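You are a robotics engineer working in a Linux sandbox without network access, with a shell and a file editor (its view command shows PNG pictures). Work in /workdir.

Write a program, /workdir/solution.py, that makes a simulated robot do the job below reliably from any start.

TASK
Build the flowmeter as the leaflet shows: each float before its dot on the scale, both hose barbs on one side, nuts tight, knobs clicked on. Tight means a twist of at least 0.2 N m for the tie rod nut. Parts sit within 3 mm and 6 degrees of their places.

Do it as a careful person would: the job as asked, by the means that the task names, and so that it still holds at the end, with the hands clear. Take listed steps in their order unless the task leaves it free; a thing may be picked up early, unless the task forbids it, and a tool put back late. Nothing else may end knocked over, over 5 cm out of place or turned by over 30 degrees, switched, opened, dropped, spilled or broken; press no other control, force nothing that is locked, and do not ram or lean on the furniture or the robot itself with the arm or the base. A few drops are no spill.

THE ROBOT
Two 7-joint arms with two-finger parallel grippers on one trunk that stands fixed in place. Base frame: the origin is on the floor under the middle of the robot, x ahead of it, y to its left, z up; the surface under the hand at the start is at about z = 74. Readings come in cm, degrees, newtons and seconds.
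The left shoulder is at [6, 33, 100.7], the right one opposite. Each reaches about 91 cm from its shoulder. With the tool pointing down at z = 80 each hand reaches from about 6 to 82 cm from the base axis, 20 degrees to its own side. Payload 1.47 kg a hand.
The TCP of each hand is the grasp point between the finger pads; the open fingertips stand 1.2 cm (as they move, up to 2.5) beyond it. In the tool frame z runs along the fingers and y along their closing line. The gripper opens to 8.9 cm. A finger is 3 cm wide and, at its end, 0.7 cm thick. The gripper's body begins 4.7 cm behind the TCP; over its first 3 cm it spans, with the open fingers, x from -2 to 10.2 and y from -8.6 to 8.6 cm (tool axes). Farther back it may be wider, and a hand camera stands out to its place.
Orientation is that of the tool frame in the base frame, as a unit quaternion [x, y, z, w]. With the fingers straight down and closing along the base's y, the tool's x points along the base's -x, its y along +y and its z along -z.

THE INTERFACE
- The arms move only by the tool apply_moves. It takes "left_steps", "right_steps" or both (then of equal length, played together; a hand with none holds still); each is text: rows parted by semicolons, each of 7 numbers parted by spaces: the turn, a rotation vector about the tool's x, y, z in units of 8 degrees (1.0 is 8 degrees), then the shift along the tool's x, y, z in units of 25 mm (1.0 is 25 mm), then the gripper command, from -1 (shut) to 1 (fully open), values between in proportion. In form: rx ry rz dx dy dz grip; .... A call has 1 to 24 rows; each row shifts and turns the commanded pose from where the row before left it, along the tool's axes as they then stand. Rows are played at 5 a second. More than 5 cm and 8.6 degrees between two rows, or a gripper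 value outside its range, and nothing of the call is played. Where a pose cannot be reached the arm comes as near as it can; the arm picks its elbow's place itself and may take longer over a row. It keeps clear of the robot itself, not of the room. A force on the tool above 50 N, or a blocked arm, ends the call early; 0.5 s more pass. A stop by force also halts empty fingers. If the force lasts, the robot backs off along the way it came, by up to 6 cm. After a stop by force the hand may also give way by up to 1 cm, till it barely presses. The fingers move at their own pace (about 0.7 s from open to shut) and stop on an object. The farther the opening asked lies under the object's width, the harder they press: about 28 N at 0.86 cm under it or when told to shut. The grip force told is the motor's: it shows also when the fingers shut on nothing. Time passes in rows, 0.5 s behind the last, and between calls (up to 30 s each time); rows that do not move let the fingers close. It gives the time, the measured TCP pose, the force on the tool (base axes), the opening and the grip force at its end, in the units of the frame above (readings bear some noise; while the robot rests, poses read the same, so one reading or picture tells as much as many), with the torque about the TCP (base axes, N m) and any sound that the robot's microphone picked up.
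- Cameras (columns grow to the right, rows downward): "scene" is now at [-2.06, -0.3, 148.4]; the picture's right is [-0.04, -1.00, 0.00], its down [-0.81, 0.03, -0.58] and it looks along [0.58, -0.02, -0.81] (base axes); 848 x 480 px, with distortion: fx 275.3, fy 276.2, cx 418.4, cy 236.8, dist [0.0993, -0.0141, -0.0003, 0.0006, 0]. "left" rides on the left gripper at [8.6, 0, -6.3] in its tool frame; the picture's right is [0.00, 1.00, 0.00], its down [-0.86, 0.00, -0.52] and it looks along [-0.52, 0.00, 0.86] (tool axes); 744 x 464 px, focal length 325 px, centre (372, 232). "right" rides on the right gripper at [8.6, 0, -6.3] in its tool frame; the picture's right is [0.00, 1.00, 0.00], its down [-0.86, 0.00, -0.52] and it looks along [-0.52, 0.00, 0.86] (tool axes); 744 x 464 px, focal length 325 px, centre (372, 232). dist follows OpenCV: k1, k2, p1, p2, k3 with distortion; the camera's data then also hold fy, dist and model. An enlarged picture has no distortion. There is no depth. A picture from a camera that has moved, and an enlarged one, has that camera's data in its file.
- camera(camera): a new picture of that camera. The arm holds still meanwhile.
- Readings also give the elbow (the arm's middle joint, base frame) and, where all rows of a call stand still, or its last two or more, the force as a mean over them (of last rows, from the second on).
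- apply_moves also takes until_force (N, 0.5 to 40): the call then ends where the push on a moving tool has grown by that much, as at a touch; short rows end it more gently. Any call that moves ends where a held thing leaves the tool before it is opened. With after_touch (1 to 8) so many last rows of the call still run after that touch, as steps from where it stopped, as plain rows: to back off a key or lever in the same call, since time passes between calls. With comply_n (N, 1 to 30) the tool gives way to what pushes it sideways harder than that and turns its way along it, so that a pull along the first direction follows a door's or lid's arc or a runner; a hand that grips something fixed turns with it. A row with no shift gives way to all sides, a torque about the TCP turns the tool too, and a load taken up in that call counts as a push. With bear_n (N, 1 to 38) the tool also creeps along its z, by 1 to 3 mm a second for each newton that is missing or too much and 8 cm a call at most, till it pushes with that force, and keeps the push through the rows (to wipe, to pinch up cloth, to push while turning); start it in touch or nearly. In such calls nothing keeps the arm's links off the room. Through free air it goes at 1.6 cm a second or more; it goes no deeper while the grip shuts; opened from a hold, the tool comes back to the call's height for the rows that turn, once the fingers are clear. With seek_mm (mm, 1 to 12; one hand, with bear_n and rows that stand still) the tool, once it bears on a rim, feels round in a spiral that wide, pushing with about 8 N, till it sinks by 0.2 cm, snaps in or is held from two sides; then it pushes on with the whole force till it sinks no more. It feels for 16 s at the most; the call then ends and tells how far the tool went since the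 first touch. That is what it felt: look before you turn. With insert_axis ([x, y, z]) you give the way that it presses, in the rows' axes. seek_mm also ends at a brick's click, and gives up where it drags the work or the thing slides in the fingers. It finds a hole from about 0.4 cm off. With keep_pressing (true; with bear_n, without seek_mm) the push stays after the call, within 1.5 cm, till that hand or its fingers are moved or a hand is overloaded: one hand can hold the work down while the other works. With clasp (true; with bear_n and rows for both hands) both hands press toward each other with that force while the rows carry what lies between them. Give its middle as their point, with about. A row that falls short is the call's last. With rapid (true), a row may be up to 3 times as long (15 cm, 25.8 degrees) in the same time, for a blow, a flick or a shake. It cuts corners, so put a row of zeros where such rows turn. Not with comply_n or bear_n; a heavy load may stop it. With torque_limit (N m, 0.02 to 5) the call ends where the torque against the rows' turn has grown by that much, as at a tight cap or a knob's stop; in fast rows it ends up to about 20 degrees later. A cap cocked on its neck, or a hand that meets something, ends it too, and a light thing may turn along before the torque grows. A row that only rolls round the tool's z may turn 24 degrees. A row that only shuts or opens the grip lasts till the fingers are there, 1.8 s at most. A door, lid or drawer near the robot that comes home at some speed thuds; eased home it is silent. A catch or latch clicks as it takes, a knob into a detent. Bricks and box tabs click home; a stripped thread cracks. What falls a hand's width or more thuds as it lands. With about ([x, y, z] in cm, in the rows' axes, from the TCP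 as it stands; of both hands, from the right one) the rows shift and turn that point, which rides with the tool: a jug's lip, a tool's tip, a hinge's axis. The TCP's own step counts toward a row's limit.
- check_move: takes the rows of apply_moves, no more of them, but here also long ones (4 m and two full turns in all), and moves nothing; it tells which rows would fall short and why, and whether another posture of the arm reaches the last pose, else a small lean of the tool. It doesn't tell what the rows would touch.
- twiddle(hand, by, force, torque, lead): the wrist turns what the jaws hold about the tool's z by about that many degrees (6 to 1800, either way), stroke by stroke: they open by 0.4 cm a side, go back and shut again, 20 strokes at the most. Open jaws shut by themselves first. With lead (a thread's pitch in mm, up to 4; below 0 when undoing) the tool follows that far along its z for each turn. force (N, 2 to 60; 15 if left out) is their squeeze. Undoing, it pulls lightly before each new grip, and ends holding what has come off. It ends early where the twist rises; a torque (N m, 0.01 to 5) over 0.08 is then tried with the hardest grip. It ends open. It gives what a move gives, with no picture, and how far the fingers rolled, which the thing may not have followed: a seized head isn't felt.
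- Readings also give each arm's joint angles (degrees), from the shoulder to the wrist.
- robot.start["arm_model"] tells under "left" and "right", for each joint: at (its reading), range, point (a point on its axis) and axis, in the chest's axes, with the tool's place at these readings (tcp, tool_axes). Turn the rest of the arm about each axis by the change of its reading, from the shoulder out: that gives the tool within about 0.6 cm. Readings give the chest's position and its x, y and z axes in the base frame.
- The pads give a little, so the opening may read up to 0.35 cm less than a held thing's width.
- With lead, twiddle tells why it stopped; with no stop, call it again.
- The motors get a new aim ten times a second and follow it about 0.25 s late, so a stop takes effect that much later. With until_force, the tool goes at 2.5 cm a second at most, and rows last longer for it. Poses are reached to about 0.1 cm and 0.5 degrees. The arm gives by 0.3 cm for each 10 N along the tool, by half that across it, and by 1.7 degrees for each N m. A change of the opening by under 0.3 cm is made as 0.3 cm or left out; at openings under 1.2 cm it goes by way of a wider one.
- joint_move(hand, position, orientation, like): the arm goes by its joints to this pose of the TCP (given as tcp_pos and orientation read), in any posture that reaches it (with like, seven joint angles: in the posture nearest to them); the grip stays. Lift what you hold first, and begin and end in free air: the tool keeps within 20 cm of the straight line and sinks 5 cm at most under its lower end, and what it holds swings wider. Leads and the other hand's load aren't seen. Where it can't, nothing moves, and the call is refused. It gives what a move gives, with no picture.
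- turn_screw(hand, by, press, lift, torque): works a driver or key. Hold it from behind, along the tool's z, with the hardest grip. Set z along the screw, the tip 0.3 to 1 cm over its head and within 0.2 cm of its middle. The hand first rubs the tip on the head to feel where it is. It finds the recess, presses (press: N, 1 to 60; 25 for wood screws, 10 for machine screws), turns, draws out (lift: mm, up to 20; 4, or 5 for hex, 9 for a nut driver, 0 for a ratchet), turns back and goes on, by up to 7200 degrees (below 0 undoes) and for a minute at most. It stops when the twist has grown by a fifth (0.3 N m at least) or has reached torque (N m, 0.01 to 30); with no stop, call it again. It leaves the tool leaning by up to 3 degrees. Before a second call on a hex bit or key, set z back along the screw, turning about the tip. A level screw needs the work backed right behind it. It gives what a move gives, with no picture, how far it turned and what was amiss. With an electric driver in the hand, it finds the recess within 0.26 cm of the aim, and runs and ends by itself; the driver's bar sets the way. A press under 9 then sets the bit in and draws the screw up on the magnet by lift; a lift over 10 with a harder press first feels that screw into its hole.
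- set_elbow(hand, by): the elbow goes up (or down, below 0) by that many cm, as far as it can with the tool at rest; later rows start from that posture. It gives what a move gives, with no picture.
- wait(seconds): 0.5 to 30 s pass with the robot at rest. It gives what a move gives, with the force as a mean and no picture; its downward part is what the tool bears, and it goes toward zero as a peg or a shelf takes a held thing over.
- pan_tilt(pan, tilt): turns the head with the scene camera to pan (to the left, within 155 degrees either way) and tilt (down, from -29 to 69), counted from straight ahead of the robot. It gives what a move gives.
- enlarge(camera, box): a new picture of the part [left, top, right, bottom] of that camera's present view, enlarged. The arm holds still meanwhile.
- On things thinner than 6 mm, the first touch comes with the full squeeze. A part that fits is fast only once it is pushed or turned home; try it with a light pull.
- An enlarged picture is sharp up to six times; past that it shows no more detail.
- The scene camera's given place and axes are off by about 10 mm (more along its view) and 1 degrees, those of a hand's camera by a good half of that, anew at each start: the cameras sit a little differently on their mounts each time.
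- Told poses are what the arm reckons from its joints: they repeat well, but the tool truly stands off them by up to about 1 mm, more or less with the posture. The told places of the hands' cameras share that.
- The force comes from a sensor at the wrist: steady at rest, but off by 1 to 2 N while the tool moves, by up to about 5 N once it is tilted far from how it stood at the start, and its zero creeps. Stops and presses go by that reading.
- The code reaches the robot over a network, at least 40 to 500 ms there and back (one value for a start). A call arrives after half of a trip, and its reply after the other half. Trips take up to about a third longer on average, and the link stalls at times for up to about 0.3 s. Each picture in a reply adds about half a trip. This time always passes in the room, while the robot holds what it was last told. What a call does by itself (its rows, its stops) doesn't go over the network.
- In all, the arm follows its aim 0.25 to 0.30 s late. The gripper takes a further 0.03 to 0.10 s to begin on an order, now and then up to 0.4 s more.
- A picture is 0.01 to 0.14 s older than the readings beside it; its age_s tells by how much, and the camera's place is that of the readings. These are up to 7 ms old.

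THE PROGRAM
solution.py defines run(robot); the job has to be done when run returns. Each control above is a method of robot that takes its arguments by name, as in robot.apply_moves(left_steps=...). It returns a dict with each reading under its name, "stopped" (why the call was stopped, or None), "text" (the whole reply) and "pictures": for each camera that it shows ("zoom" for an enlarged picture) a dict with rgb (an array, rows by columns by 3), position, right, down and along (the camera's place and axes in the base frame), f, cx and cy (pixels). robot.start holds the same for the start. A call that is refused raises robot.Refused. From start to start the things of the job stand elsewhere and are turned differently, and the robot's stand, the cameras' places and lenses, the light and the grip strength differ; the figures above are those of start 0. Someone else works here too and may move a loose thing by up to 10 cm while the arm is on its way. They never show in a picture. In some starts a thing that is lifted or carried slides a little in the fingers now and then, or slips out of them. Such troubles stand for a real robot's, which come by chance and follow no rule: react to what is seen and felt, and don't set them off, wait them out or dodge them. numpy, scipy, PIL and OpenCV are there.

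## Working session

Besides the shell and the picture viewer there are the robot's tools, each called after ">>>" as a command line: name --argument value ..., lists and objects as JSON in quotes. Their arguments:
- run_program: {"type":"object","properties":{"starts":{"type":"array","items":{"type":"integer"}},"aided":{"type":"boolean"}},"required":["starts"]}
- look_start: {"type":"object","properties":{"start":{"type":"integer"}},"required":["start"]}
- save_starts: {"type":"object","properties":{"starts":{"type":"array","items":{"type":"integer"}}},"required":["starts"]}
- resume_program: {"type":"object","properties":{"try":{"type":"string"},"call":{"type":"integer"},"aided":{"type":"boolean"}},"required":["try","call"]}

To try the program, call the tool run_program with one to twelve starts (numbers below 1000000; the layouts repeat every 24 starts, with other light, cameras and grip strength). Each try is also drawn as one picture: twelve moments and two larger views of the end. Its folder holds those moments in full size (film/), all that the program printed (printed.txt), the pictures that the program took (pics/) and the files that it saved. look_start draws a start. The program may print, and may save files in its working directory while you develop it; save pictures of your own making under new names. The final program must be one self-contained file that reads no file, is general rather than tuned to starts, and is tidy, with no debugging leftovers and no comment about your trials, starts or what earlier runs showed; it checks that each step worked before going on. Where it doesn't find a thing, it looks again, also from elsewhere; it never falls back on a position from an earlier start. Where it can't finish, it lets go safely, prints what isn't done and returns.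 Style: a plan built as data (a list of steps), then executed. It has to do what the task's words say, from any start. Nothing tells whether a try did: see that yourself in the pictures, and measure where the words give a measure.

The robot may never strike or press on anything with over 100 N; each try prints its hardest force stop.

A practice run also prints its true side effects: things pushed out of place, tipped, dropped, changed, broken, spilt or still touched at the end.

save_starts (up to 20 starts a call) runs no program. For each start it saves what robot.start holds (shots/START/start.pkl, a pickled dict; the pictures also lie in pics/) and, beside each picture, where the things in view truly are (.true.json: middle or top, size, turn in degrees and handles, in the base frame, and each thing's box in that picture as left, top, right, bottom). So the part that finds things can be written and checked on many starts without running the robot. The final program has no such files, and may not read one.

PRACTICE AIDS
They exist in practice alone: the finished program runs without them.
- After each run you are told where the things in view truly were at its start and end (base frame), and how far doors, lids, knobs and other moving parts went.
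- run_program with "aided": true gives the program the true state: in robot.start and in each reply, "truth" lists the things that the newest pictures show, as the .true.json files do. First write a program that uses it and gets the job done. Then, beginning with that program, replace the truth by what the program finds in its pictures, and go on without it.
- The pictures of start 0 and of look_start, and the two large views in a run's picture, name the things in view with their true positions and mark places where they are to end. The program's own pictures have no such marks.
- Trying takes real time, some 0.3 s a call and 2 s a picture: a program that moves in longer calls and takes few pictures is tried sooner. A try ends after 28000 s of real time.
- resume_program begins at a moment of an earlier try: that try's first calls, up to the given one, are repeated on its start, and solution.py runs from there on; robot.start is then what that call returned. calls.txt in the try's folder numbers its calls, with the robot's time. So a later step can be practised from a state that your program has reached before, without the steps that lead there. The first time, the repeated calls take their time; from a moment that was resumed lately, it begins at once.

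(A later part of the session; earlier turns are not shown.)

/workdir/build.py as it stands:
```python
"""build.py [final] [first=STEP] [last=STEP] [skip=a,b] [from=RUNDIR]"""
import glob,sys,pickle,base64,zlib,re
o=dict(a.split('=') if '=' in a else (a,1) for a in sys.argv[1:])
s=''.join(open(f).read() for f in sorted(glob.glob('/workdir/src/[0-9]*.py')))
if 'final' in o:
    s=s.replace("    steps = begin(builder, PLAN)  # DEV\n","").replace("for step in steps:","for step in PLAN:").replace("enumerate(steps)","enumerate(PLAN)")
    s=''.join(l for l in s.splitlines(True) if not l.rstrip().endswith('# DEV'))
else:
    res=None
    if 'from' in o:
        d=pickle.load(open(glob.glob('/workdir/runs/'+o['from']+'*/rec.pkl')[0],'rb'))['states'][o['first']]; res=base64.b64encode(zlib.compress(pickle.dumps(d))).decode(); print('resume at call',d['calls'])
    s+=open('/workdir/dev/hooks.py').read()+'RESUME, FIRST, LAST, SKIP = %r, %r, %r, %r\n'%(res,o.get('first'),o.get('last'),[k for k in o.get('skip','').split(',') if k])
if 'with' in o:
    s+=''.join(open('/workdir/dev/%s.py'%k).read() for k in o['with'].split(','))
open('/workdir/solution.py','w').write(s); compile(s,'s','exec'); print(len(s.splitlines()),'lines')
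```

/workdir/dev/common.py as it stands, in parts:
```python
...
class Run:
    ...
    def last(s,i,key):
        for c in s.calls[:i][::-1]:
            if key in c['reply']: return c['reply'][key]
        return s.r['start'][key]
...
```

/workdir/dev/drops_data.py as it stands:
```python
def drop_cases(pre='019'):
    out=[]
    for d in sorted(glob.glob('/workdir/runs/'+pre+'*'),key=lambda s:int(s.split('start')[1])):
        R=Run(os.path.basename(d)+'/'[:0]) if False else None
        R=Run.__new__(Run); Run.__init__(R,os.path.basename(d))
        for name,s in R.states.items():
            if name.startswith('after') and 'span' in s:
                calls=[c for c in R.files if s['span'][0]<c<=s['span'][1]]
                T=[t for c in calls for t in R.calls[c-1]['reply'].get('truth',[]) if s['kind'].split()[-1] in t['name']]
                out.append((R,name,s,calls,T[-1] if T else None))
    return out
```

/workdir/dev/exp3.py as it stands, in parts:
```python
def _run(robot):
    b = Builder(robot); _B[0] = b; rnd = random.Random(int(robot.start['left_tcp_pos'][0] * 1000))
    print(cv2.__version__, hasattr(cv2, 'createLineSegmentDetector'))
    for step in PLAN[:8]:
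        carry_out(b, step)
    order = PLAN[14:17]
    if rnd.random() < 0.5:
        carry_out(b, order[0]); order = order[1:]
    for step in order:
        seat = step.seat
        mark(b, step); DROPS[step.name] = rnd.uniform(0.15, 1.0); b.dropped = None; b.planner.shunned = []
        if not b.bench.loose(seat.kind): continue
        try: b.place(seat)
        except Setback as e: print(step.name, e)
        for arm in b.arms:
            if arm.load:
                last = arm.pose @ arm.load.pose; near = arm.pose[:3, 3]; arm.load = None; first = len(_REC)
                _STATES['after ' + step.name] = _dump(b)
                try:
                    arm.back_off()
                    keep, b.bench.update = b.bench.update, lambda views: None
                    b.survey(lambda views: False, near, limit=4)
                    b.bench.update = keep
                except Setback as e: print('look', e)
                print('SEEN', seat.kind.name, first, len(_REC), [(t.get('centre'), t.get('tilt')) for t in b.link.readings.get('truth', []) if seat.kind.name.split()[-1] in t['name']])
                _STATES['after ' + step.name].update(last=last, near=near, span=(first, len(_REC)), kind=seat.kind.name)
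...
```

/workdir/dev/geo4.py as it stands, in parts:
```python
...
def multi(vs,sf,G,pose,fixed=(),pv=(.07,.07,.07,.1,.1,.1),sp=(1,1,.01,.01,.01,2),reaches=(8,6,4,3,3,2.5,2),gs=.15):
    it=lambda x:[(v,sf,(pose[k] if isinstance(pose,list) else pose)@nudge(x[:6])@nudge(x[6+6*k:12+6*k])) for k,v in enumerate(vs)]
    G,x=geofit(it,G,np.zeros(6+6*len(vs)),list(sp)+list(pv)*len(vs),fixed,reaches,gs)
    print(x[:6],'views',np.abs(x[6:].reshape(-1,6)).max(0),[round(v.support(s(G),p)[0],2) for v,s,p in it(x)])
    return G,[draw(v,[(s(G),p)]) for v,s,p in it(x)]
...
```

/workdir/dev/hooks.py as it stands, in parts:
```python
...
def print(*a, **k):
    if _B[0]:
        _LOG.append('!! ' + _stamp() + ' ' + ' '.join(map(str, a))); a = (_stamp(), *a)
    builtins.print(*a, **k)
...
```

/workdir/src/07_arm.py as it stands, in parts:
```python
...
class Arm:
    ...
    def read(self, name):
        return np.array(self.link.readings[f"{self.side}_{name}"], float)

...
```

View /workdir/tmp/a.png

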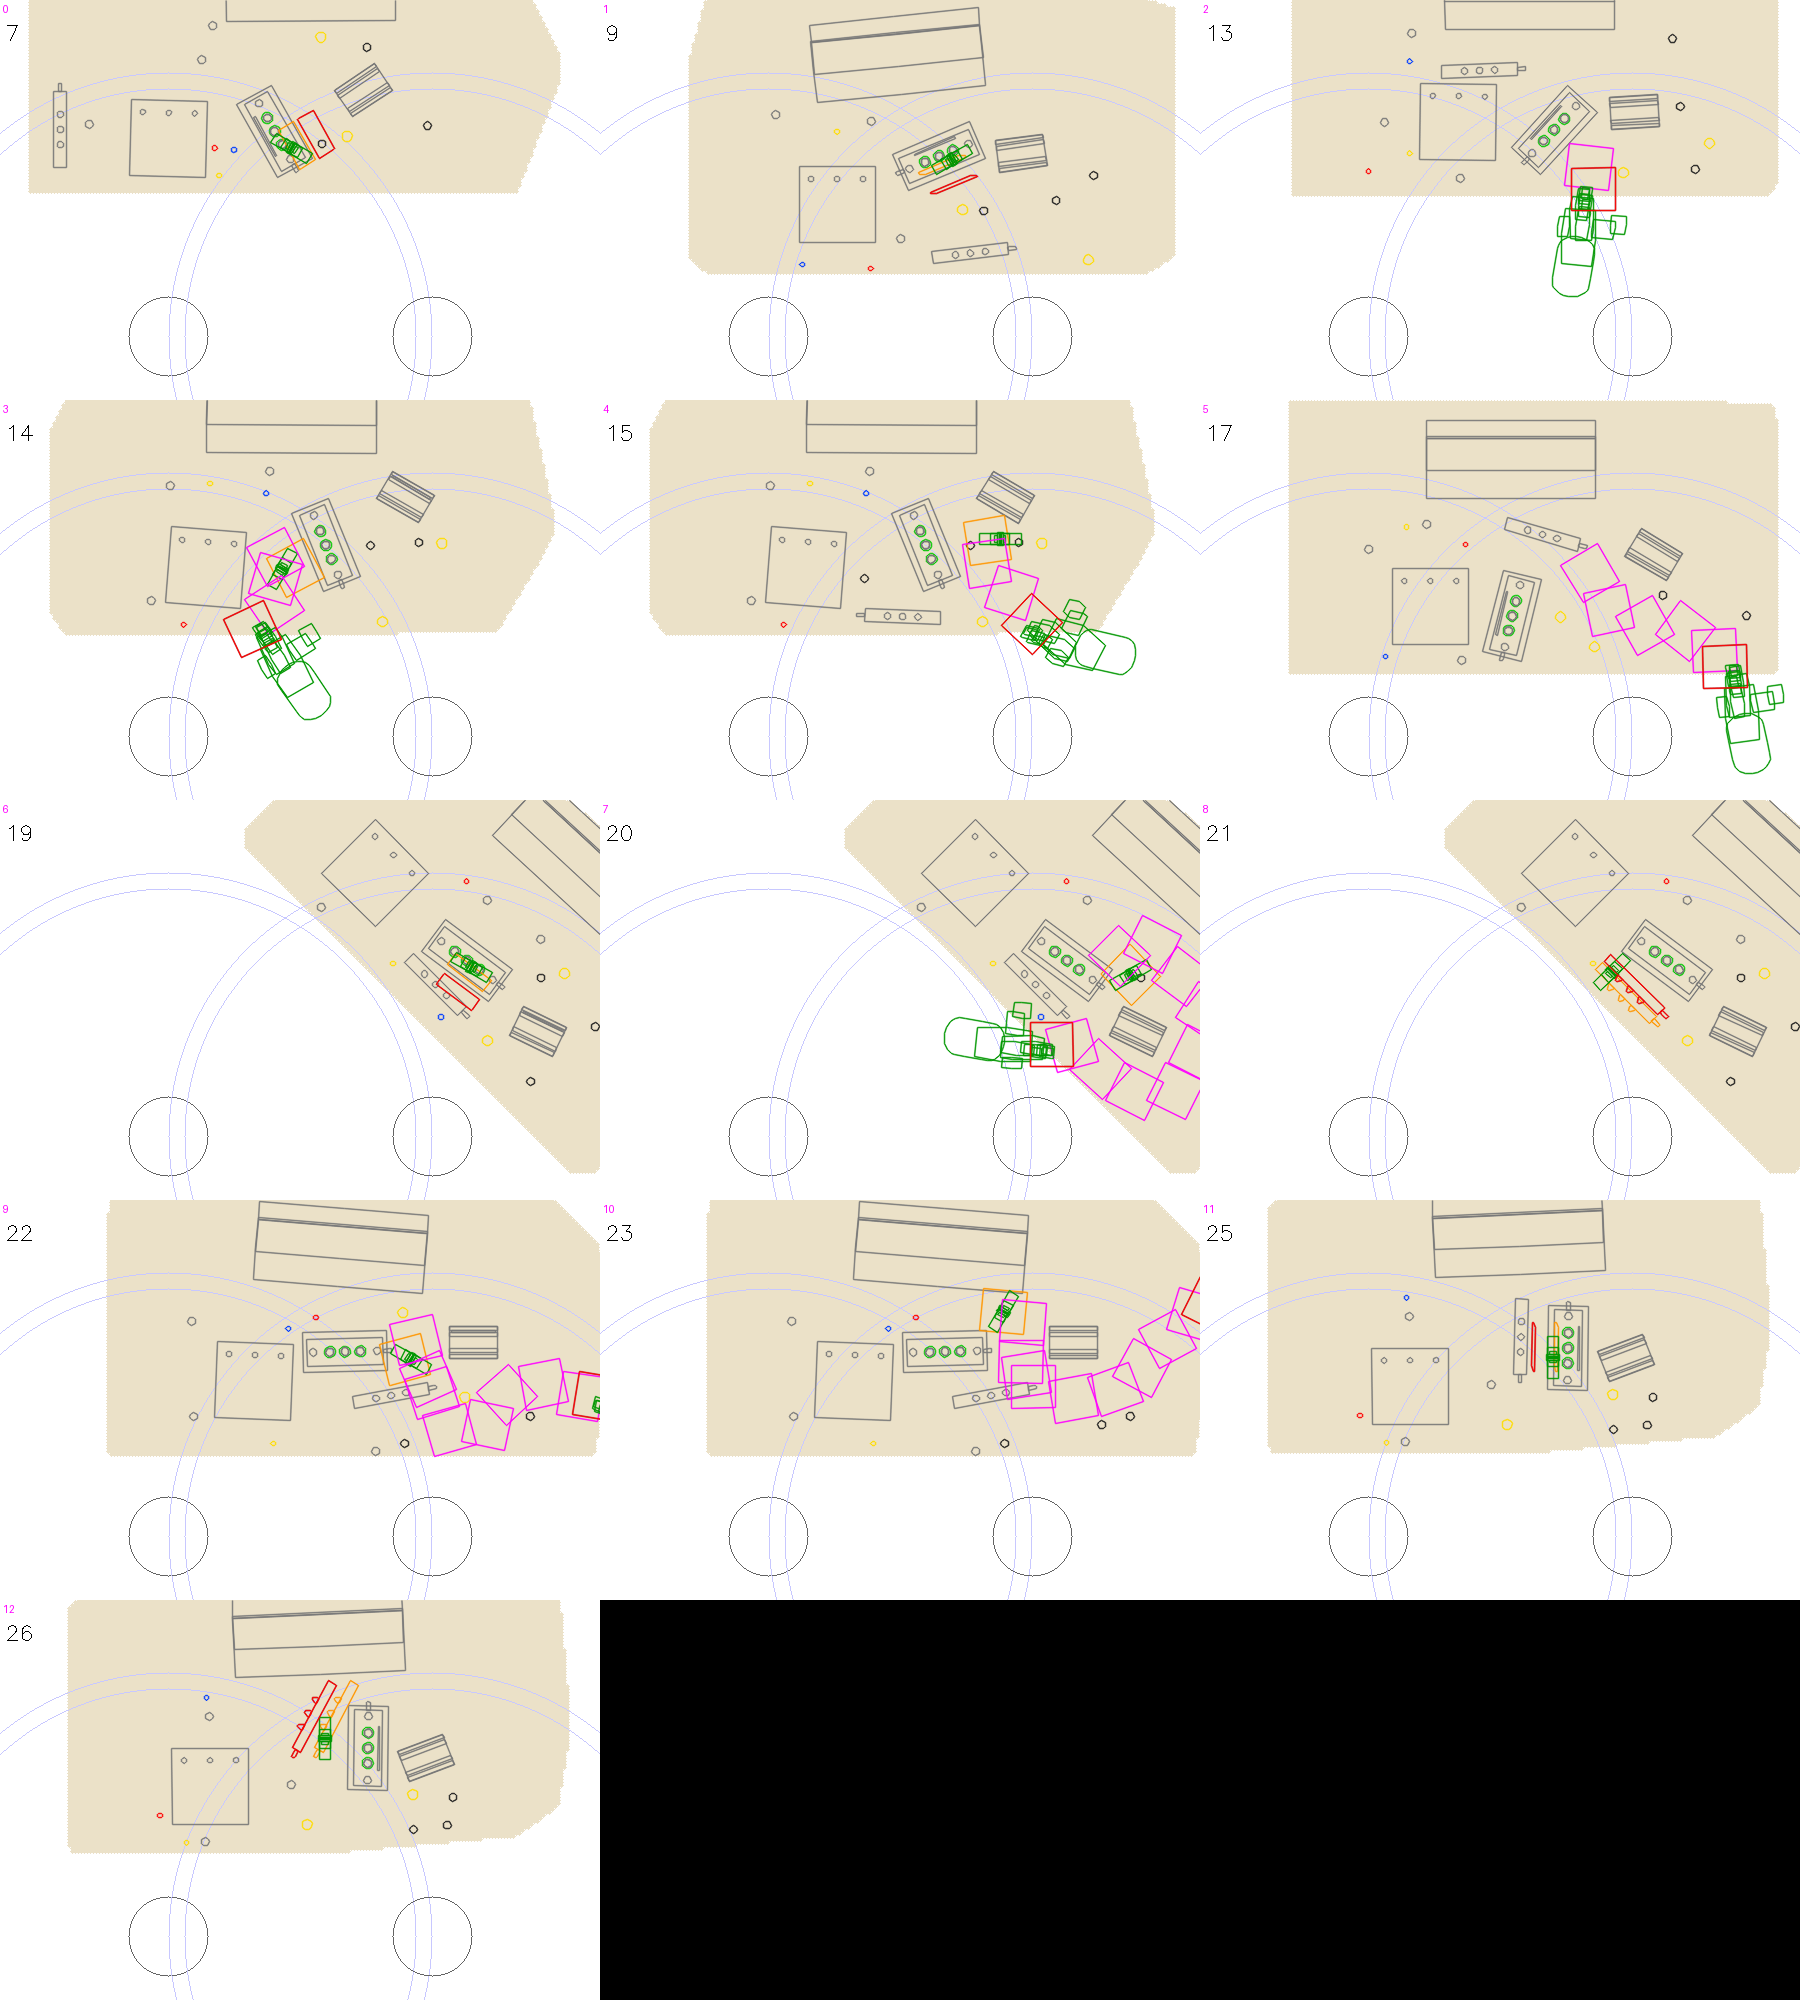

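```bash
cd /workdir && cat dev/t3.py | head -30; (python dev/t3.py $(seq 0 23) > tmp/t3.out 2>&1 &) ; python build.py from=019_start106 "first=after scale plate" "last=scale plate"; cat dev/last.sh
```

```text
exec(open('/workdir/dev/fake.py').read())
def drag(B,arms,P):
    base=B.one(BASE); out=[]
    for _ in range(14):
        r0=P.remoteness(base.pose); c=P.course(base)
        if not c: break
        if c.in_the_way:
            th=c.in_the_way[0]; p=P.clearing(th,base.middle,c.ground)
            if not p: out.append('NOCLEAR '+th.kind.name); break
            th.pose=p.place@p.hold; out.append('clear %s'%th.kind.name.split()[-1]); continue
        B.move(base,base.pose@tow(c.rod,c.bearing,c.length)); out.append('tow %d %s%.0f (%.0f->%.0f)'%(c.length,c.arm.side[0],lean_of(c.grip),r0,P.remoteness(base.pose)))
    return out
nodrag='nodrag' in sys.argv; lim=0 if 'all' in sys.argv else 4
for n in [int(a) for a in sys.argv[1:] if a.isdigit()]:
    B,arms=layout(n); P=Planner(B,arms); base=B.one(BASE); t0=time.time(); out=[] if nodrag else drag(B,arms,P)
    for step in PLAN:
        s=step.seat
        if not s: continue
        if not s.kind: s=replace(s,kind=FLOATS[COLUMNS.index(s.place[0])])
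        g=seat_goal(s,base.pose); c=B.loose(s.kind)
        if not c: out.append(s.kind.name[:4]+':missing'); B.things.append(Thing(s.kind,base.pose@shift(*s.place),base,s)); continue
        ps=[p for p in(P.transfer(t,g) for t in c) if p]; tag=''
        if ps: p=min(ps,key=lambda p:p.cost); th=p.thing
        else:
            th=c[0]; p=None
            for k in range(3):
                t=time.time(); d=P.detour(th,g)
                if not d: break
                tag+='[%s %.0f/%.0f %.1f %.0fs]'%(d.arm.side[0],lean_of(d.pick),lean_of(d.place),d.cost,time.time()-t); th.pose=shift(z=-.7*(not d.goal.firm))@d.place@d.hold; p=P.transfer(th,g)
                if p: break
resume at call 160
2983 lines
cd /workdir; d=$(ls -d runs/* | tail -1); echo $d; cut -c1-${1:-220} $d/log.txt
```

```bash
cd /workdir && cat build.py; python - <<'E'
exec(open('/workdir/dev/fake.py').read()); exec(open('/workdir/dev/drops_data.py').read())
for k,(R,name,s,calls,T) in enumerate(drop_cases()): print(k,R.dir[-12:],name,s['calls'],s['span'],T['tilt'],T['centre'])
E
```

```text
"""build.py [final] [first=STEP] [last=STEP] [skip=a,b] [from=RUNDIR]"""
import glob,sys,pickle,base64,zlib,re
o=dict(a.split('=') if '=' in a else (a,1) for a in sys.argv[1:])
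s=''.join(open(f).read() for f in sorted(glob.glob('/workdir/src/[0-9]*.py')))
if 'final' in o:
    s=s.replace("    steps = begin(builder, PLAN)  # DEV\n","").replace("for step in steps:","for step in PLAN:").replace("enumerate(steps)","enumerate(PLAN)")
    s=''.join(l for l in s.splitlines(True) if not l.rstrip().endswith('# DEV'))
else:
    res=None
    if 'from' in o:
        d=pickle.load(open(glob.glob('/workdir/runs/'+o['from']+'*/rec.pkl')[0],'rb'))['states'][o['first']]; res=base64.b64encode(zlib.compress(pickle.dumps(d))).decode(); print('resume at call',d['calls'])
    s+=open('/workdir/dev/hooks.py').read()+'RESUME, FIRST, LAST, SKIP = %r, %r, %r, %r\n'%(res,o.get('first'),o.get('last'),[k for k in o.get('skip','').split(',') if k])
if 'with' in o:
    s+=''.join(open('/workdir/dev/%s.py'%k).read() for k in o['with'].split(','))
open('/workdir/solution.py','w').write(s); compile(s,'s','exec'); print(len(s.splitlines()),'lines')
0 /019_start96 after scale plate 185 (185, 194) 0 [45.8, -8.0, 79.3]
1 /019_start96 after valve block 203 (203, 215) 14 [42.5, -3.2, 77.7]
2 /019_start98 after scale plate 208 (208, 218) 0 [51.5, 5.2, 81.5]
3 /019_start98 after valve block 226 (226, 234) 16 [50.9, 7.1, 78.2]
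4 /019_start99 after tube guard 133 (133, 143) 0 [47.5, -5.4, 79.3]
5 /019_start99 after scale plate 156 (156, 164) 0 [56.3, 1.7, 81.5]
6 /019_start99 after valve block 172 (172, 182) 8 [43.3, 0.1, 76.8]
7 019_start100 after scale plate 216 (216, 225) 22 [53.8, 1.0, 80.2]
8 019_start100 after valve block 237 (237, 247) 0 [56.1, 14.7, 75.9]
9 019_start102 after scale plate 164 (164, 175) 9 [48.9, -10.5, 82.2]
10 019_start102 after valve block 190 (190, 200) 5 [37.7, -10.3, 76.5]
11 019_start103 after tube guard 331 (331, 342) 0 [62.8, -31.5, 79.9]
12 019_start103 after scale plate 352 (352, 362) 72 [56.5, -12.7, 77.2]
13 019_start106 after scale plate 160 (160, 170) 90 [48.4, -22.1, 74.2]
14 019_start109 after tube guard 155 (155, 166) 97 [47.9, 1.3, 74.9]
15 019_start109 after scale plate 176 (176, 186) 105 [54.9, -21.7, 75.6]
16 019_start109 after valve block 194 (194, 205) 9 [44.4, 8.0, 76.1]
17 019_start111 after scale plate 162 (162, 172) 90 [46.8, -22.3, 74.2]
18 019_start111 after valve block 184 (184, 193) 8 [44.4, -14.7, 76.1]
19 019_start112 after tube guard 134 (134, 142) 21 [46.2, -41.6, 80.2]
20 019_start112 after scale plate 150 (150, 158) 75 [46.2, -57.6, 76.2]
21 019_start112 after valve block 168 (168, 176) 90 [40.4, -31.6, 75.6]
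22 019_start116 after tube guard 151 (151, 159) 86 [50.5, -26.2, 76.1]
23 019_start116 after scale plate 167 (167, 175) 90 [62.4, -25.9, 75.6]
24 019_start116 after valve block 184 (184, 192) 0 [43.0, -12.6, 75.9]
25 019_start119 after scale plate 162 (162, 170) 8 [53.4, -14.0, 82.2]
26 019_start119 after valve block 180 (180, 188) 90 [60.3, -8.1, 75.6]
```

>>> resume_program --try "019_start106" --call 160 --aided true

```text
start 106: the program ran to its end; ended at 447 s after 46 calls; force stops 0; side effects: none; picture: runs/027_start106/film.png
truly, at the start (base frame, cm): flowmeter base middle [57.3, -13.0, 82.2], turned 137.0 degrees; seal cup middle [53.4, -46.0, 75.1], turned 66.0 degrees; flow tube middle [66.1, 16.9, 80.7], turned -91.0 degrees; blue float middle [75.2, 22.7, 75.1], turned 127.0 degrees; float stop middle [45.7, 10.0, 74.9], turned 118.0 degrees; seal cup middle [73.2, -11.1, 75.1], turned 2.0 degrees; flow tube middle [66.0, 10.4, 80.7], turned -91.0 degrees; red float middle [47.5, 32.9, 75.1], turned -82.0 degrees; float stop middle [81.9, 22.0, 74.9], turned 149.0 degrees; seal cup middle [47.7, -56.7, 75.1], turned 74.0 degrees; flow tube middle [65.9, 3.9, 80.7], turned -91.0 degrees; gold float middle [52.0, 22.7, 75.1], turned -15.0 degrees; float stop middle [59.6, 28.8, 74.9], turned 149.0 degrees; scale plate middle [64.8, -33.3, 79.9], turned -87.0 degrees; tube guard middle [59.2, -33.6, 79.9], turned -87.0 degrees; valve block middle [73.0, 4.2, 75.9], turned -89.0 degrees
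truly, at the end (base frame, cm): flowmeter base middle [57.3, -13.0, 82.2], turned 137.0 degrees; seal cup middle [54.9, -10.8, 77.3], turned 94.0 degrees; flow tube middle [54.8, -10.8, 81.9], turned -95.0 degrees; blue float middle [75.2, 22.7, 75.1], turned 127.0 degrees; float stop middle [45.7, 10.0, 74.9], turned 118.0 degrees; seal cup middle [60.4, -15.9, 77.3], turned -12.0 degrees; flow tube middle [57.6, -13.3, 81.9], turned 3.0 degrees; red float middle [47.5, 32.9, 75.1], turned -82.0 degrees; seal cup middle [57.6, -13.3, 77.3], turned 93.0 degrees; flow tube middle [60.5, -15.9, 81.9], turned -162.0 degrees; gold float middle [52.0, 22.7, 75.1], turned -15.0 degrees; float stop middle [59.6, 28.8, 74.9], turned 149.0 degrees; scale plate middle [55.9, -15.4, 81.5], turned 137.0 degrees; tube guard middle [59.4, -11.3, 81.5], turned 137.0 degrees; valve block middle [73.0, 4.2, 75.9], turned -89.0 degrees; tie rod nut middle [47.1, -30.5, 74.7], turned 123.0 degrees
[46 445s] The flowmeter is built.
[46 445s] END cpu 24
```

```bash
cd /workdir && bash dev/last.sh | grep -v 'tumbled\|stops so far\|locate'; cat tmp/t3.out
```

```text
runs/027_start106
== scale plate  call 0  t 331 cpu 1
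   [7 340s] trued [-0.18 -0.08 -0.05  0.25 -0.74  0.16 -0.07 -0.2  -0.04  0.03  0.07 -0.09 -0.    0.03  0.11  0.35  0.04]
   [7 340s] trace scale plate sup 0.89/343 [ 48.48 -22.13  74.31] (91, 83) TRUTH [([48.4, -22.1, 74.2], 90)]
   [9 349s] trued [-0.17 -0.16 -0.02  0.24 -0.67  0.17 -0.11 -0.2   0.02  0.05  0.07 -0.07 -0.03  0.04  0.24  0.36 -0.93]
   [9 349s] trace scale plate sup 0.87/476 [ 48.41 -22.13  74.31] (91, 83) TRUTH [([48.4, -22.1, 74.2], 90)]
   [11 361s] brink [ 42.02 -23.24  74.  ] rot [  -0.    -0.  -179.4] [ 41.02 -23.25  74.  ] rot [  -0.    -0.  -179.4]
   [11 361s] drag scale plate right 7.0 [ 49.41 -22.25  76.27] rot [-155.9   90.     0. ] [ 43.02 -23.23  76.27] rot [-161.3   79.9    0. ]
   [17 377s] slid sup 0.98/205 [-0.51 -0.38  0.  ] rot [ 0.   0.  -1.1] TRUTH [([42.5, -22.9, 74.2], 90)]
   [21 394s] plan left scale plate cost 11.7 lean 45/8 pick [ 40.04 -20.77  82.01] hdg -96/-43 hold [ 0.6   0.   11.23] to [ 54.31 -13.97  87.29]
   [25 404s] grip scale plate 0.47 26.1 [ 1.2 -0.3  0.7]
   [26 406s] route 99 [np.float64(10.9), np.float64(17.3), np.float64(16.9)]
   [29 410s] refit base sup 0.84/2194 [-0.   -0.04  0.08] rot [-0.1  0.1  0.1]
   [34 420s]   square [-1.36  0.55  1.27] [ 0.  -0.1  0.3]
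   [38 428s]   lead-in [ 0.4   0.   -0.48] 1.0 [ 0.9 -0.1 -0.1] [-0.15 -0.1  -0.02]
   [40 435s]   felt [-0.24  0.23  0.04] [0.2 0.4 0.8]
   [45 445s] refit base sup 0.89/1599 [ 0.19  0.01 -0.1 ] rot [-0.2 -0.5  0. ]
   [46 445s] verify scale plate sup 0.96/146 [-0.03  0.01 -0.03] rot [ 0.  -0.1 -0.1]
!! [46 445s] The flowmeter is built.
!! [46 445s] END cpu 24
0 17s seal cup 1:r 23/23 6.2  | seal cup 3:r 15/15 7.4  | float 1:r 60/30 14.0 
1 17s seal cup 1:r 23/23 6.3  | seal cup 3:l 23/23 7.1  | nut:missing | knob:missing
2 24s tow 8 l15 (88->3) | seal cup 1:l 23/23 6.1  | seal cup 3:[r 8/8 4.9 2s]r 15/15 6.6 
3 16s seal cup 1:l 23/23 6.3  | seal cup 3:r 15/15 6.9  | nut:missing | knob:missing | knob:missing
4 22s clear block | tow 10 r23 (295->122) | tow 8 l15 (122->0) | seal cup 1:r 23/23 6.6  | seal cup 3:r 30/30 9.0  | stop 3:l 22/22 6.9  | tube guard:r 0/0 4.1  | scale plate:r 0/0 4.2  | nut 2:[r 30/30 6.2 0s]l 0/0 1.2  | knob 3:[r 15/15 3.6 0s]l 0/0 1.2 
5 15s seal cup 1:l 23/23 6.2  | seal cup 3:r 15/15 7.0 
6 16s seal cup 1:r 23/23 6.3  | seal cup 3:r 23/23 7.6  | nut:missing
7 21s clear nut | clear cup | tow 14 r23 (484->163) | tow 12 r30 (163->2) | seal cup 1:r 23/23 6.4  | seal cup 2:r 7/8 4.1  | seal cup 3:r 30/30 8.3  | stop 3:l 8/8 5.0  | knob 3:[r 30/30 6.8 1s]r 0/0 1.7 
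8 17s tow 6 l23 (9->0) | seal cup 1:r 23/23 6.3  | seal cup 3:r 15/15 8.6  | nut 2:[r 30/30 6.8 0s]r 0/0 1.6  | knob 3:[r 15/15 2.8 1s]r 0/0 1.7 
9 20s clear nut | tow 8 r15 (25->1) | seal cup 1:r 23/23 6.2  | seal cup 3:r 15/15 6.7  | flow tube 1:r 22/23 4.2  | flow tube 2:r 22/23 4.3  | flow tube 3:l 7/8 5.9  | float 1:r 7/8 4.3  | stop 1:l 15/15 5.5  | stop 2:l 15/15 5.8  | stop 3:l 22/23 7.3  | scale plate:r 0/0 4.7 
10 16s seal cup 1:r 23/23 6.3  | seal cup 3:r 15/15 7.1  | flow tube 3:l 0/0 4.1  | float 1:l 30/30 4.5  | stop 3:l 23/22 6.6  | valve block:[l 15/15 5.3 2s]r 0/0 1.8  | knob 3:[r 22/22 4.2 0s]r 0/0 1.1 
11 24s clear block | tow 12 l23 (172->0) | seal cup 1:l 23/23 6.5  | seal cup 3:r 30/30 7.7  | stop 3:l 7/7 4.2  | nut 2:[r 0/0 1.6 1s]l 0/0 1.7  | knob 2:[r 15/15 3.8 0s]l 0/0 1.2  | knob 3:[r 15/15 4.2 1s]l 0/0 1.2 
12 24s clear float | clear cup | tow 14 r23 (144->14) | tow 2 l23 (14->3) | seal cup 1:r 23/23 6.3  | seal cup 3:r 15/15 6.8  | tube guard:r 0/0 4.0  | scale plate:r 0/0 4.1  | nut 2:[r 8/8 4.0 1s]l 0/0 2.1  | knob 3:[r 30/30 6.2 0s]r 0/0 1.7 
13 19s tow 8 r15 (42->0) | seal cup 1:r 23/23 6.4  | seal cup 3:l 15/15 7.0 
14 20s clear block | tow 14 r23 (273->6) | tow 4 r23 (6->0) | seal cup 1:r 23/23 6.2  | seal cup 3:r 30/30 8.8  | stop 3:l 8/8 4.6  | tube guard:r 0/0 4.7  | scale plate:r 5/0 7.0 
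15 16s seal cup 1:r 23/23 6.5  | seal cup 2:r 8/8 4.1  | seal cup 3:r 23/23 7.5  | nut:missing | knob:missing
16 12s seal cup 1:r 23/23 6.4  | seal cup 3:r 23/23 7.1  | flow tube 3:r 22/22 5.4  | valve block:r 15/15 6.7  | knob:missing
17 14s seal cup 1:l 23/23 6.5  | seal cup 3:r 15/15 7.2  | stop 3:[r 60/30 8.1 1s]l 60/30 10.2 
18 17s tow 4 l23 (10->0) | seal cup 1:r 23/23 6.4  | seal cup 3:r 15/15 6.9  | float 1:l 30/30 5.4  | tube guard:r 0/0 5.2  | scale plate:r 5/0 7.4  | valve block:l 23/22 6.0  | knob 3:[l 15/15 5.0 1s]l 0/0 2.1 
19 16s seal cup 1:l 23/23 6.3  | seal cup 3:r 23/23 7.0  | valve block:l 0/0 4.5  | knob:missing
20 11s seal cup 1:r 23/23 6.5  | seal:missing | knob:missing
21 21s clear block | clear cup | clear stop | tow 20 l30 (1468->154) | tow 6 r30 (154->48) | tow 6 r23 (48->0) | seal cup 1:r 23/23 6.4  | seal cup 3:r 15/15 6.7  | flow tube 3:l 22/23 4.6  | float 3:l 30/30 4.6  | stop 3:l 15/15 5.6  | tube guard:r 0/0 5.0  | scale plate:r 16/15 10.6 
22 18s clear block | tow 16 l23 (183->1) | seal cup 1:r 23/23 6.1  | seal cup 3:r 15/15 6.8  | stop 1:l 7/7 4.3  | stop 2:l 23/22 6.4  | stop 3:l 22/22 5.9  | tube guard:r 0/0 4.0  | scale plate:r 0/0 4.7 
23 14s seal cup 1:r 23/23 6.1  | seal cup 3:l 15/15 7.0  | flow tube 3:l 22/22 5.1  | stop 3:l 7/7 4.9 
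```

View /workdir/runs/027_start106/film.png

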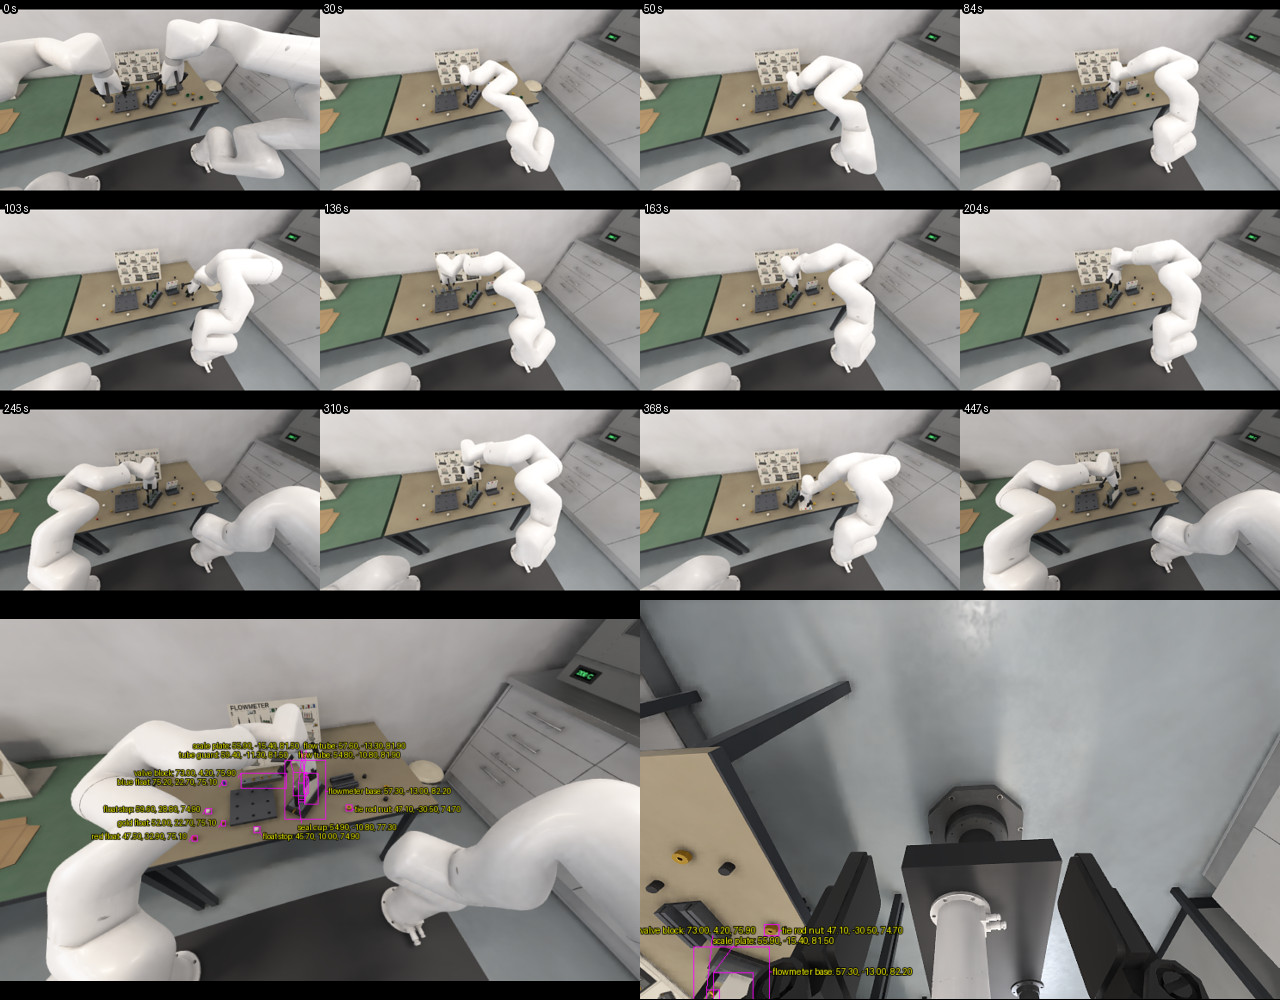

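```bash
cd /workdir && cat > dev/mkmulti.py <<'E'
"""mkmulti.py RUNPREFIX:STATE[:LAST] ... -> dev/multi.py, a module that picks the state by the start's time"""
import sys,glob,pickle,base64,zlib
T={}
for a in sys.argv[1:]:
    pre,st,*last=a.split(':'); r=pickle.load(open(glob.glob('/workdir/runs/'+pre+'*/rec.pkl')[0],'rb')); d=r['states'][st]
    c=r['calls'][d['calls']-1]['reply']
    T[(c['time_s'],tuple(c['right_tcp_pos']),tuple(c['left_tcp_pos']))]=(base64.b64encode(zlib.compress(pickle.dumps(d))).decode(),st,last[0] if last else st.replace('after ',''))
    print(pre,st,'call',d['calls'])
open('/workdir/dev/multi.py','w').write('''
_MULTI=%r
_run2=run
def run(robot):
    global RESUME,FIRST,LAST
    s=robot.start
    k=min(_MULTI,key=lambda k:abs(k[0]-s['time_s'])/5+np.abs(np.subtract(k[1],s['right_tcp_pos'])).sum()+np.abs(np.subtract(k[2],s['left_tcp_pos'])).sum())
    RESUME,FIRST,LAST=_MULTI[k]
    _run2(robot)
'''%T)
E
python dev/mkmulti.py "019_start96:after scale plate" "019_start98:after scale plate" "019_start99:after tube guard" "019_start100:after scale plate" "019_start102:after scale plate" "019_start103:after tube guard" "019_start109:after tube guard" "019_start111:after scale plate" "019_start112:after tube guard" "019_start116:after tube guard" "019_start119:after scale plate"; python build.py with=multi
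```

```text
019_start96 after scale plate call 185
019_start98 after scale plate call 208
019_start99 after tube guard call 133
019_start100 after scale plate call 216
019_start102 after scale plate call 164
019_start103 after tube guard call 331
019_start109 after tube guard call 155
019_start111 after scale plate call 162
019_start112 after tube guard call 134
019_start116 after tube guard call 151
019_start119 after scale plate call 162
2992 lines
```

>>> resume_program --try "019_start96" --call 185 --aided true

```text
start 96: the program ran to its end; ended at 523 s after 37 calls; force stops 0; side effects: none; picture: runs/028_start96/film.png
truly, at the start (base frame, cm): flowmeter base middle [53.4, -3.0, 82.2], turned 98.0 degrees; seal cup middle [51.4, 14.8, 75.1], turned 8.0 degrees; flow tube middle [55.0, 34.0, 80.7], turned -90.0 degrees; blue float middle [40.9, 15.5, 74.6], turned 176.0 degrees; float stop middle [43.8, 42.3, 74.9], turned 173.0 degrees; seal cup middle [45.4, -44.9, 75.1], turned -74.0 degrees; flow tube middle [55.0, 27.5, 80.7], turned -90.0 degrees; red float middle [66.9, 10.1, 75.1], turned 125.0 degrees; float stop middle [35.4, 19.1, 74.9], turned -151.0 degrees; seal cup middle [74.4, -32.5, 75.1], turned -170.0 degrees; flow tube middle [55.0, 21.0, 80.7], turned -90.0 degrees; gold float middle [64.9, 17.5, 75.1], turned 0.0 degrees; float stop middle [63.9, 28.5, 74.9], turned -160.0 degrees; scale plate middle [51.5, -24.0, 79.9], turned -61.0 degrees; tube guard middle [46.6, -26.7, 79.9], turned -61.0 degrees; valve block middle [40.7, -0.5, 75.9], turned -94.0 degrees
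truly, at the end (base frame, cm): flowmeter base middle [53.4, -3.0, 82.2], turned 98.0 degrees; seal cup middle [52.9, 0.3, 77.3], turned -33.0 degrees; flow tube middle [52.9, 0.3, 81.9], turned -142.0 degrees; blue float middle [40.9, 15.5, 74.6], turned 176.0 degrees; float stop middle [43.8, 42.3, 74.9], turned 173.0 degrees; seal cup middle [54.1, -7.2, 77.3], turned 54.0 degrees; flow tube middle [54.1, -7.3, 81.9], turned -7.0 degrees; red float middle [66.9, 10.1, 75.1], turned 125.0 degrees; float stop middle [35.4, 19.1, 74.9], turned -151.0 degrees; seal cup middle [53.5, -3.5, 77.3], turned -120.0 degrees; flow tube middle [53.5, -3.5, 81.9], turned -112.0 degrees; gold float middle [64.9, 17.5, 75.1], turned 0.0 degrees; float stop middle [63.9, 28.5, 74.9], turned -160.0 degrees; scale plate middle [50.9, -3.9, 81.5], turned 98.0 degrees; tube guard middle [56.2, -3.0, 81.5], turned 98.0 degrees; valve block middle [40.7, -0.5, 75.9], turned -94.0 degrees
[37 520s] The flowmeter is built.
[37 520s] END cpu 28
```

>>> resume_program --try "019_start102" --call 164 --aided true

```text
start 102: the program ran to its end; ended at 680 s after 77 calls; force stops 0; side effects: none; picture: runs/029_start102/film.png
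truly, at the start (base frame, cm): flowmeter base middle [50.9, -9.1, 82.2], turned 113.0 degrees; seal cup middle [28.5, -36.6, 75.1], turned 168.0 degrees; flow tube middle [45.3, 22.5, 80.7], turned -90.0 degrees; blue float middle [24.1, 24.3, 75.1], turned -139.0 degrees; float stop middle [30.6, -0.3, 74.9], turned -135.0 degrees; seal cup middle [47.6, -40.5, 75.1], turned -94.0 degrees; flow tube middle [45.3, 16.0, 80.7], turned -90.0 degrees; red float middle [23.1, 7.2, 75.1], turned 45.0 degrees; float stop middle [59.3, 7.6, 74.9], turned 92.0 degrees; seal cup middle [54.3, -41.9, 75.1], turned -13.0 degrees; flow tube middle [45.3, 9.5, 80.7], turned -90.0 degrees; gold float middle [56.9, 16.0, 75.1], turned 88.0 degrees; float stop middle [61.0, 31.2, 74.9], turned -32.0 degrees; scale plate middle [54.6, -29.8, 79.9], turned -82.0 degrees; tube guard middle [49.0, -30.5, 79.9], turned -82.0 degrees; valve block middle [26.9, -18.5, 75.9], turned -83.0 degrees
truly, at the end (base frame, cm): flowmeter base middle [50.9, -9.1, 82.2], turned 113.0 degrees; flow tube middle [49.6, -6.2, 81.9], turned -7.0 degrees; blue float middle [24.1, 24.3, 75.1], turned -139.0 degrees; float stop middle [30.6, -0.3, 74.9], turned -135.0 degrees; seal cup middle [51.1, -9.6, 77.3], turned -53.0 degrees; flow tube middle [51.1, -9.6, 81.9], turned -112.0 degrees; red float middle [23.1, 7.2, 75.1], turned 45.0 degrees; float stop middle [59.3, 7.6, 74.9], turned 92.0 degrees; seal cup middle [52.6, -13.1, 77.3], turned 99.0 degrees; flow tube middle [52.6, -13.2, 81.9], turned -143.0 degrees; gold float middle [56.9, 16.0, 75.1], turned 88.0 degrees; float stop middle [61.0, 31.2, 74.9], turned -32.0 degrees; scale plate middle [48.5, -10.6, 81.5], turned 113.0 degrees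; tube guard middle [53.5, -8.5, 81.5], turned 113.0 degrees; valve block middle [26.9, -18.5, 75.9], turned -83.0 degrees; tie rod nut middle [37.6, -15.2, 74.7], turned -85.0 degrees
[13 447s] scale plate: there was no way to take the scale plate as it lay
[29 520s] scale plate: there was no way to take the scale plate as it lay
[44 592s] scale plate: there was no way to take the scale plate as it lay
[77 677s] The flowmeter is built.
[77 677s] END cpu 107
```

>>> resume_program --try "019_start111" --call 162 --aided true

```text
start 111: the program ran to its end; ended at 669 s after 84 calls; force stops 0; side effects: none; picture: runs/030_start111/film.png
truly, at the start (base frame, cm): flowmeter base middle [35.4, -3.1, 82.2], turned 166.0 degrees; seal cup middle [29.8, -33.6, 75.1], turned -131.0 degrees; flow tube middle [45.0, 24.0, 80.7], turned -90.0 degrees; blue float middle [26.1, 28.7, 75.1], turned 9.0 degrees; float stop middle [59.7, 18.6, 74.9], turned -34.0 degrees; seal cup middle [24.2, -45.6, 75.1], turned -123.0 degrees; flow tube middle [45.0, 17.5, 80.7], turned -90.0 degrees; red float middle [54.7, 9.0, 75.1], turned -136.0 degrees; float stop middle [53.5, 33.0, 74.9], turned -86.0 degrees; seal cup middle [47.5, -14.9, 75.1], turned -89.0 degrees; flow tube middle [45.0, 11.0, 80.7], turned -90.0 degrees; gold float middle [59.2, 24.0, 75.1], turned 4.0 degrees; float stop middle [24.2, 10.0, 74.9], turned -22.0 degrees; scale plate middle [53.7, -40.0, 79.9], turned -120.0 degrees; tube guard middle [48.9, -37.1, 79.9], turned -120.0 degrees; valve block middle [56.3, -11.5, 75.9], turned -106.0 degrees
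truly, at the end (base frame, cm): flowmeter base middle [35.4, -3.1, 82.2], turned 166.0 degrees; seal cup middle [35.9, -3.2, 77.3], turned 122.0 degrees; flow tube middle [32.3, -2.2, 81.9], turned 91.0 degrees; blue float middle [26.1, 28.7, 75.1], turned 9.0 degrees; float stop middle [59.7, 18.6, 74.9], turned -34.0 degrees; seal cup middle [32.3, -2.2, 77.3], turned -59.0 degrees; flow tube middle [35.9, -3.2, 81.9], turned -118.0 degrees; red float middle [54.7, 9.0, 75.1], turned -136.0 degrees; float stop middle [53.5, 33.0, 74.9], turned -86.0 degrees; seal cup middle [39.7, -4.1, 77.3], turned -88.0 degrees; flow tube middle [39.6, -4.1, 81.9], turned 62.0 degrees; gold float middle [59.2, 24.0, 75.1], turned 4.0 degrees; float stop middle [24.2, 10.0, 74.9], turned -22.0 degrees; scale plate middle [35.2, -5.8, 81.5], turned 166.0 degrees; tube guard middle [36.6, -0.5, 81.5], turned 166.0 degrees; valve block middle [56.3, -11.5, 75.9], turned -106.0 degrees
[84 666s] The flowmeter is built.
[84 666s] END cpu 29
```

>>> resume_program --try "019_start109" --call 155 --aided true

```text
start 109: the program ran to its end; ended at 2866 s after 758 calls; force stops 0; side effects: none; picture: runs/031_start109/film.png
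truly, at the start (base frame, cm): flowmeter base middle [58.6, -5.0, 82.2], turned -161.0 degrees; seal cup middle [56.2, -44.6, 75.1], turned -54.0 degrees; flow tube middle [55.2, 29.7, 80.7], turned -95.0 degrees; blue float middle [67.0, 8.6, 75.1], turned -75.0 degrees; float stop middle [40.1, 37.2, 74.9], turned 133.0 degrees; seal cup middle [48.3, -19.5, 75.1], turned -168.0 degrees; flow tube middle [54.7, 23.2, 80.7], turned -95.0 degrees; red float middle [34.2, 29.1, 75.1], turned 60.0 degrees; float stop middle [72.4, 7.8, 74.9], turned -120.0 degrees; seal cup middle [34.8, -31.0, 75.1], turned 84.0 degrees; flow tube middle [54.1, 16.7, 80.7], turned -95.0 degrees; gold float middle [69.6, 22.7, 75.1], turned 116.0 degrees; float stop middle [68.7, 32.6, 74.9], turned 92.0 degrees; scale plate middle [68.3, -27.8, 79.9], turned -120.0 degrees; tube guard middle [63.5, -24.9, 79.9], turned -120.0 degrees; valve block middle [36.1, 0.5, 75.9], turned 88.0 degrees
truly, at the end (base frame, cm): flowmeter base middle [53.4, -6.4, 82.2], turned -158.0 degrees; seal cup middle [57.4, -4.9, 77.3], turned 95.0 degrees; flow tube middle [50.4, -7.7, 81.9], turned -114.0 degrees; blue float middle [67.0, 8.6, 75.1], turned -75.0 degrees; float stop middle [40.1, 37.2, 74.9], turned 133.0 degrees; seal cup middle [53.8, -6.3, 77.3], turned 107.0 degrees; flow tube middle [57.4, -4.9, 81.9], turned 111.0 degrees; red float middle [34.2, 29.1, 75.1], turned 60.0 degrees; float stop middle [72.4, 7.8, 74.9], turned -120.0 degrees; seal cup middle [50.4, -7.7, 77.3], turned 109.0 degrees; flow tube middle [53.8, -6.3, 81.9], turned -113.0 degrees; gold float middle [69.6, 22.7, 75.1], turned 116.0 degrees; float stop middle [68.7, 32.6, 74.9], turned 92.0 degrees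; scale plate middle [68.3, -27.8, 79.9], turned -120.0 degrees; tube guard middle [50.2, 5.2, 74.2], turned -154.0 degrees; valve block middle [36.1, 0.5, 75.9], turned 88.0 degrees
[23 431s] tube guard: there was no way to take the tube guard as it lay
[114 778s] tube guard: no tube guard is to be found
[188 1078s] tube guard: no tube guard is to be found
[227 1220s] tube guard: there was no way to take the tube guard as it lay
[305 1506s] tube guard: there was no way to take the tube guard as it lay
[373 1756s] tube guard: no tube guard is to be found
[402 1851s] tube guard: there is no way to get at the tube guard
[500 2142s] tube guard: no tube guard is to be found
[550 2281s] tube guard: no tube guard is to be found
[639 2524s] tube guard: no tube guard is to be found
[689 2659s] tube guard: no tube guard is to be found
[756 2858s] tube guard: no tube guard is to be found
[758 2866s] Not done: look round, base within reach, seal cup 1, seal cup 2, seal cup 3, flow tube 1, flow tube 2, flow tube 3, float 1, float 2, float 3, float stop 1, float stop 2, float stop 3, tube guard, scale plate, valve block, nut 1, nut 2, knob 1, knob 2, knob 3, stand back
[758 2866s] END cpu 912
```

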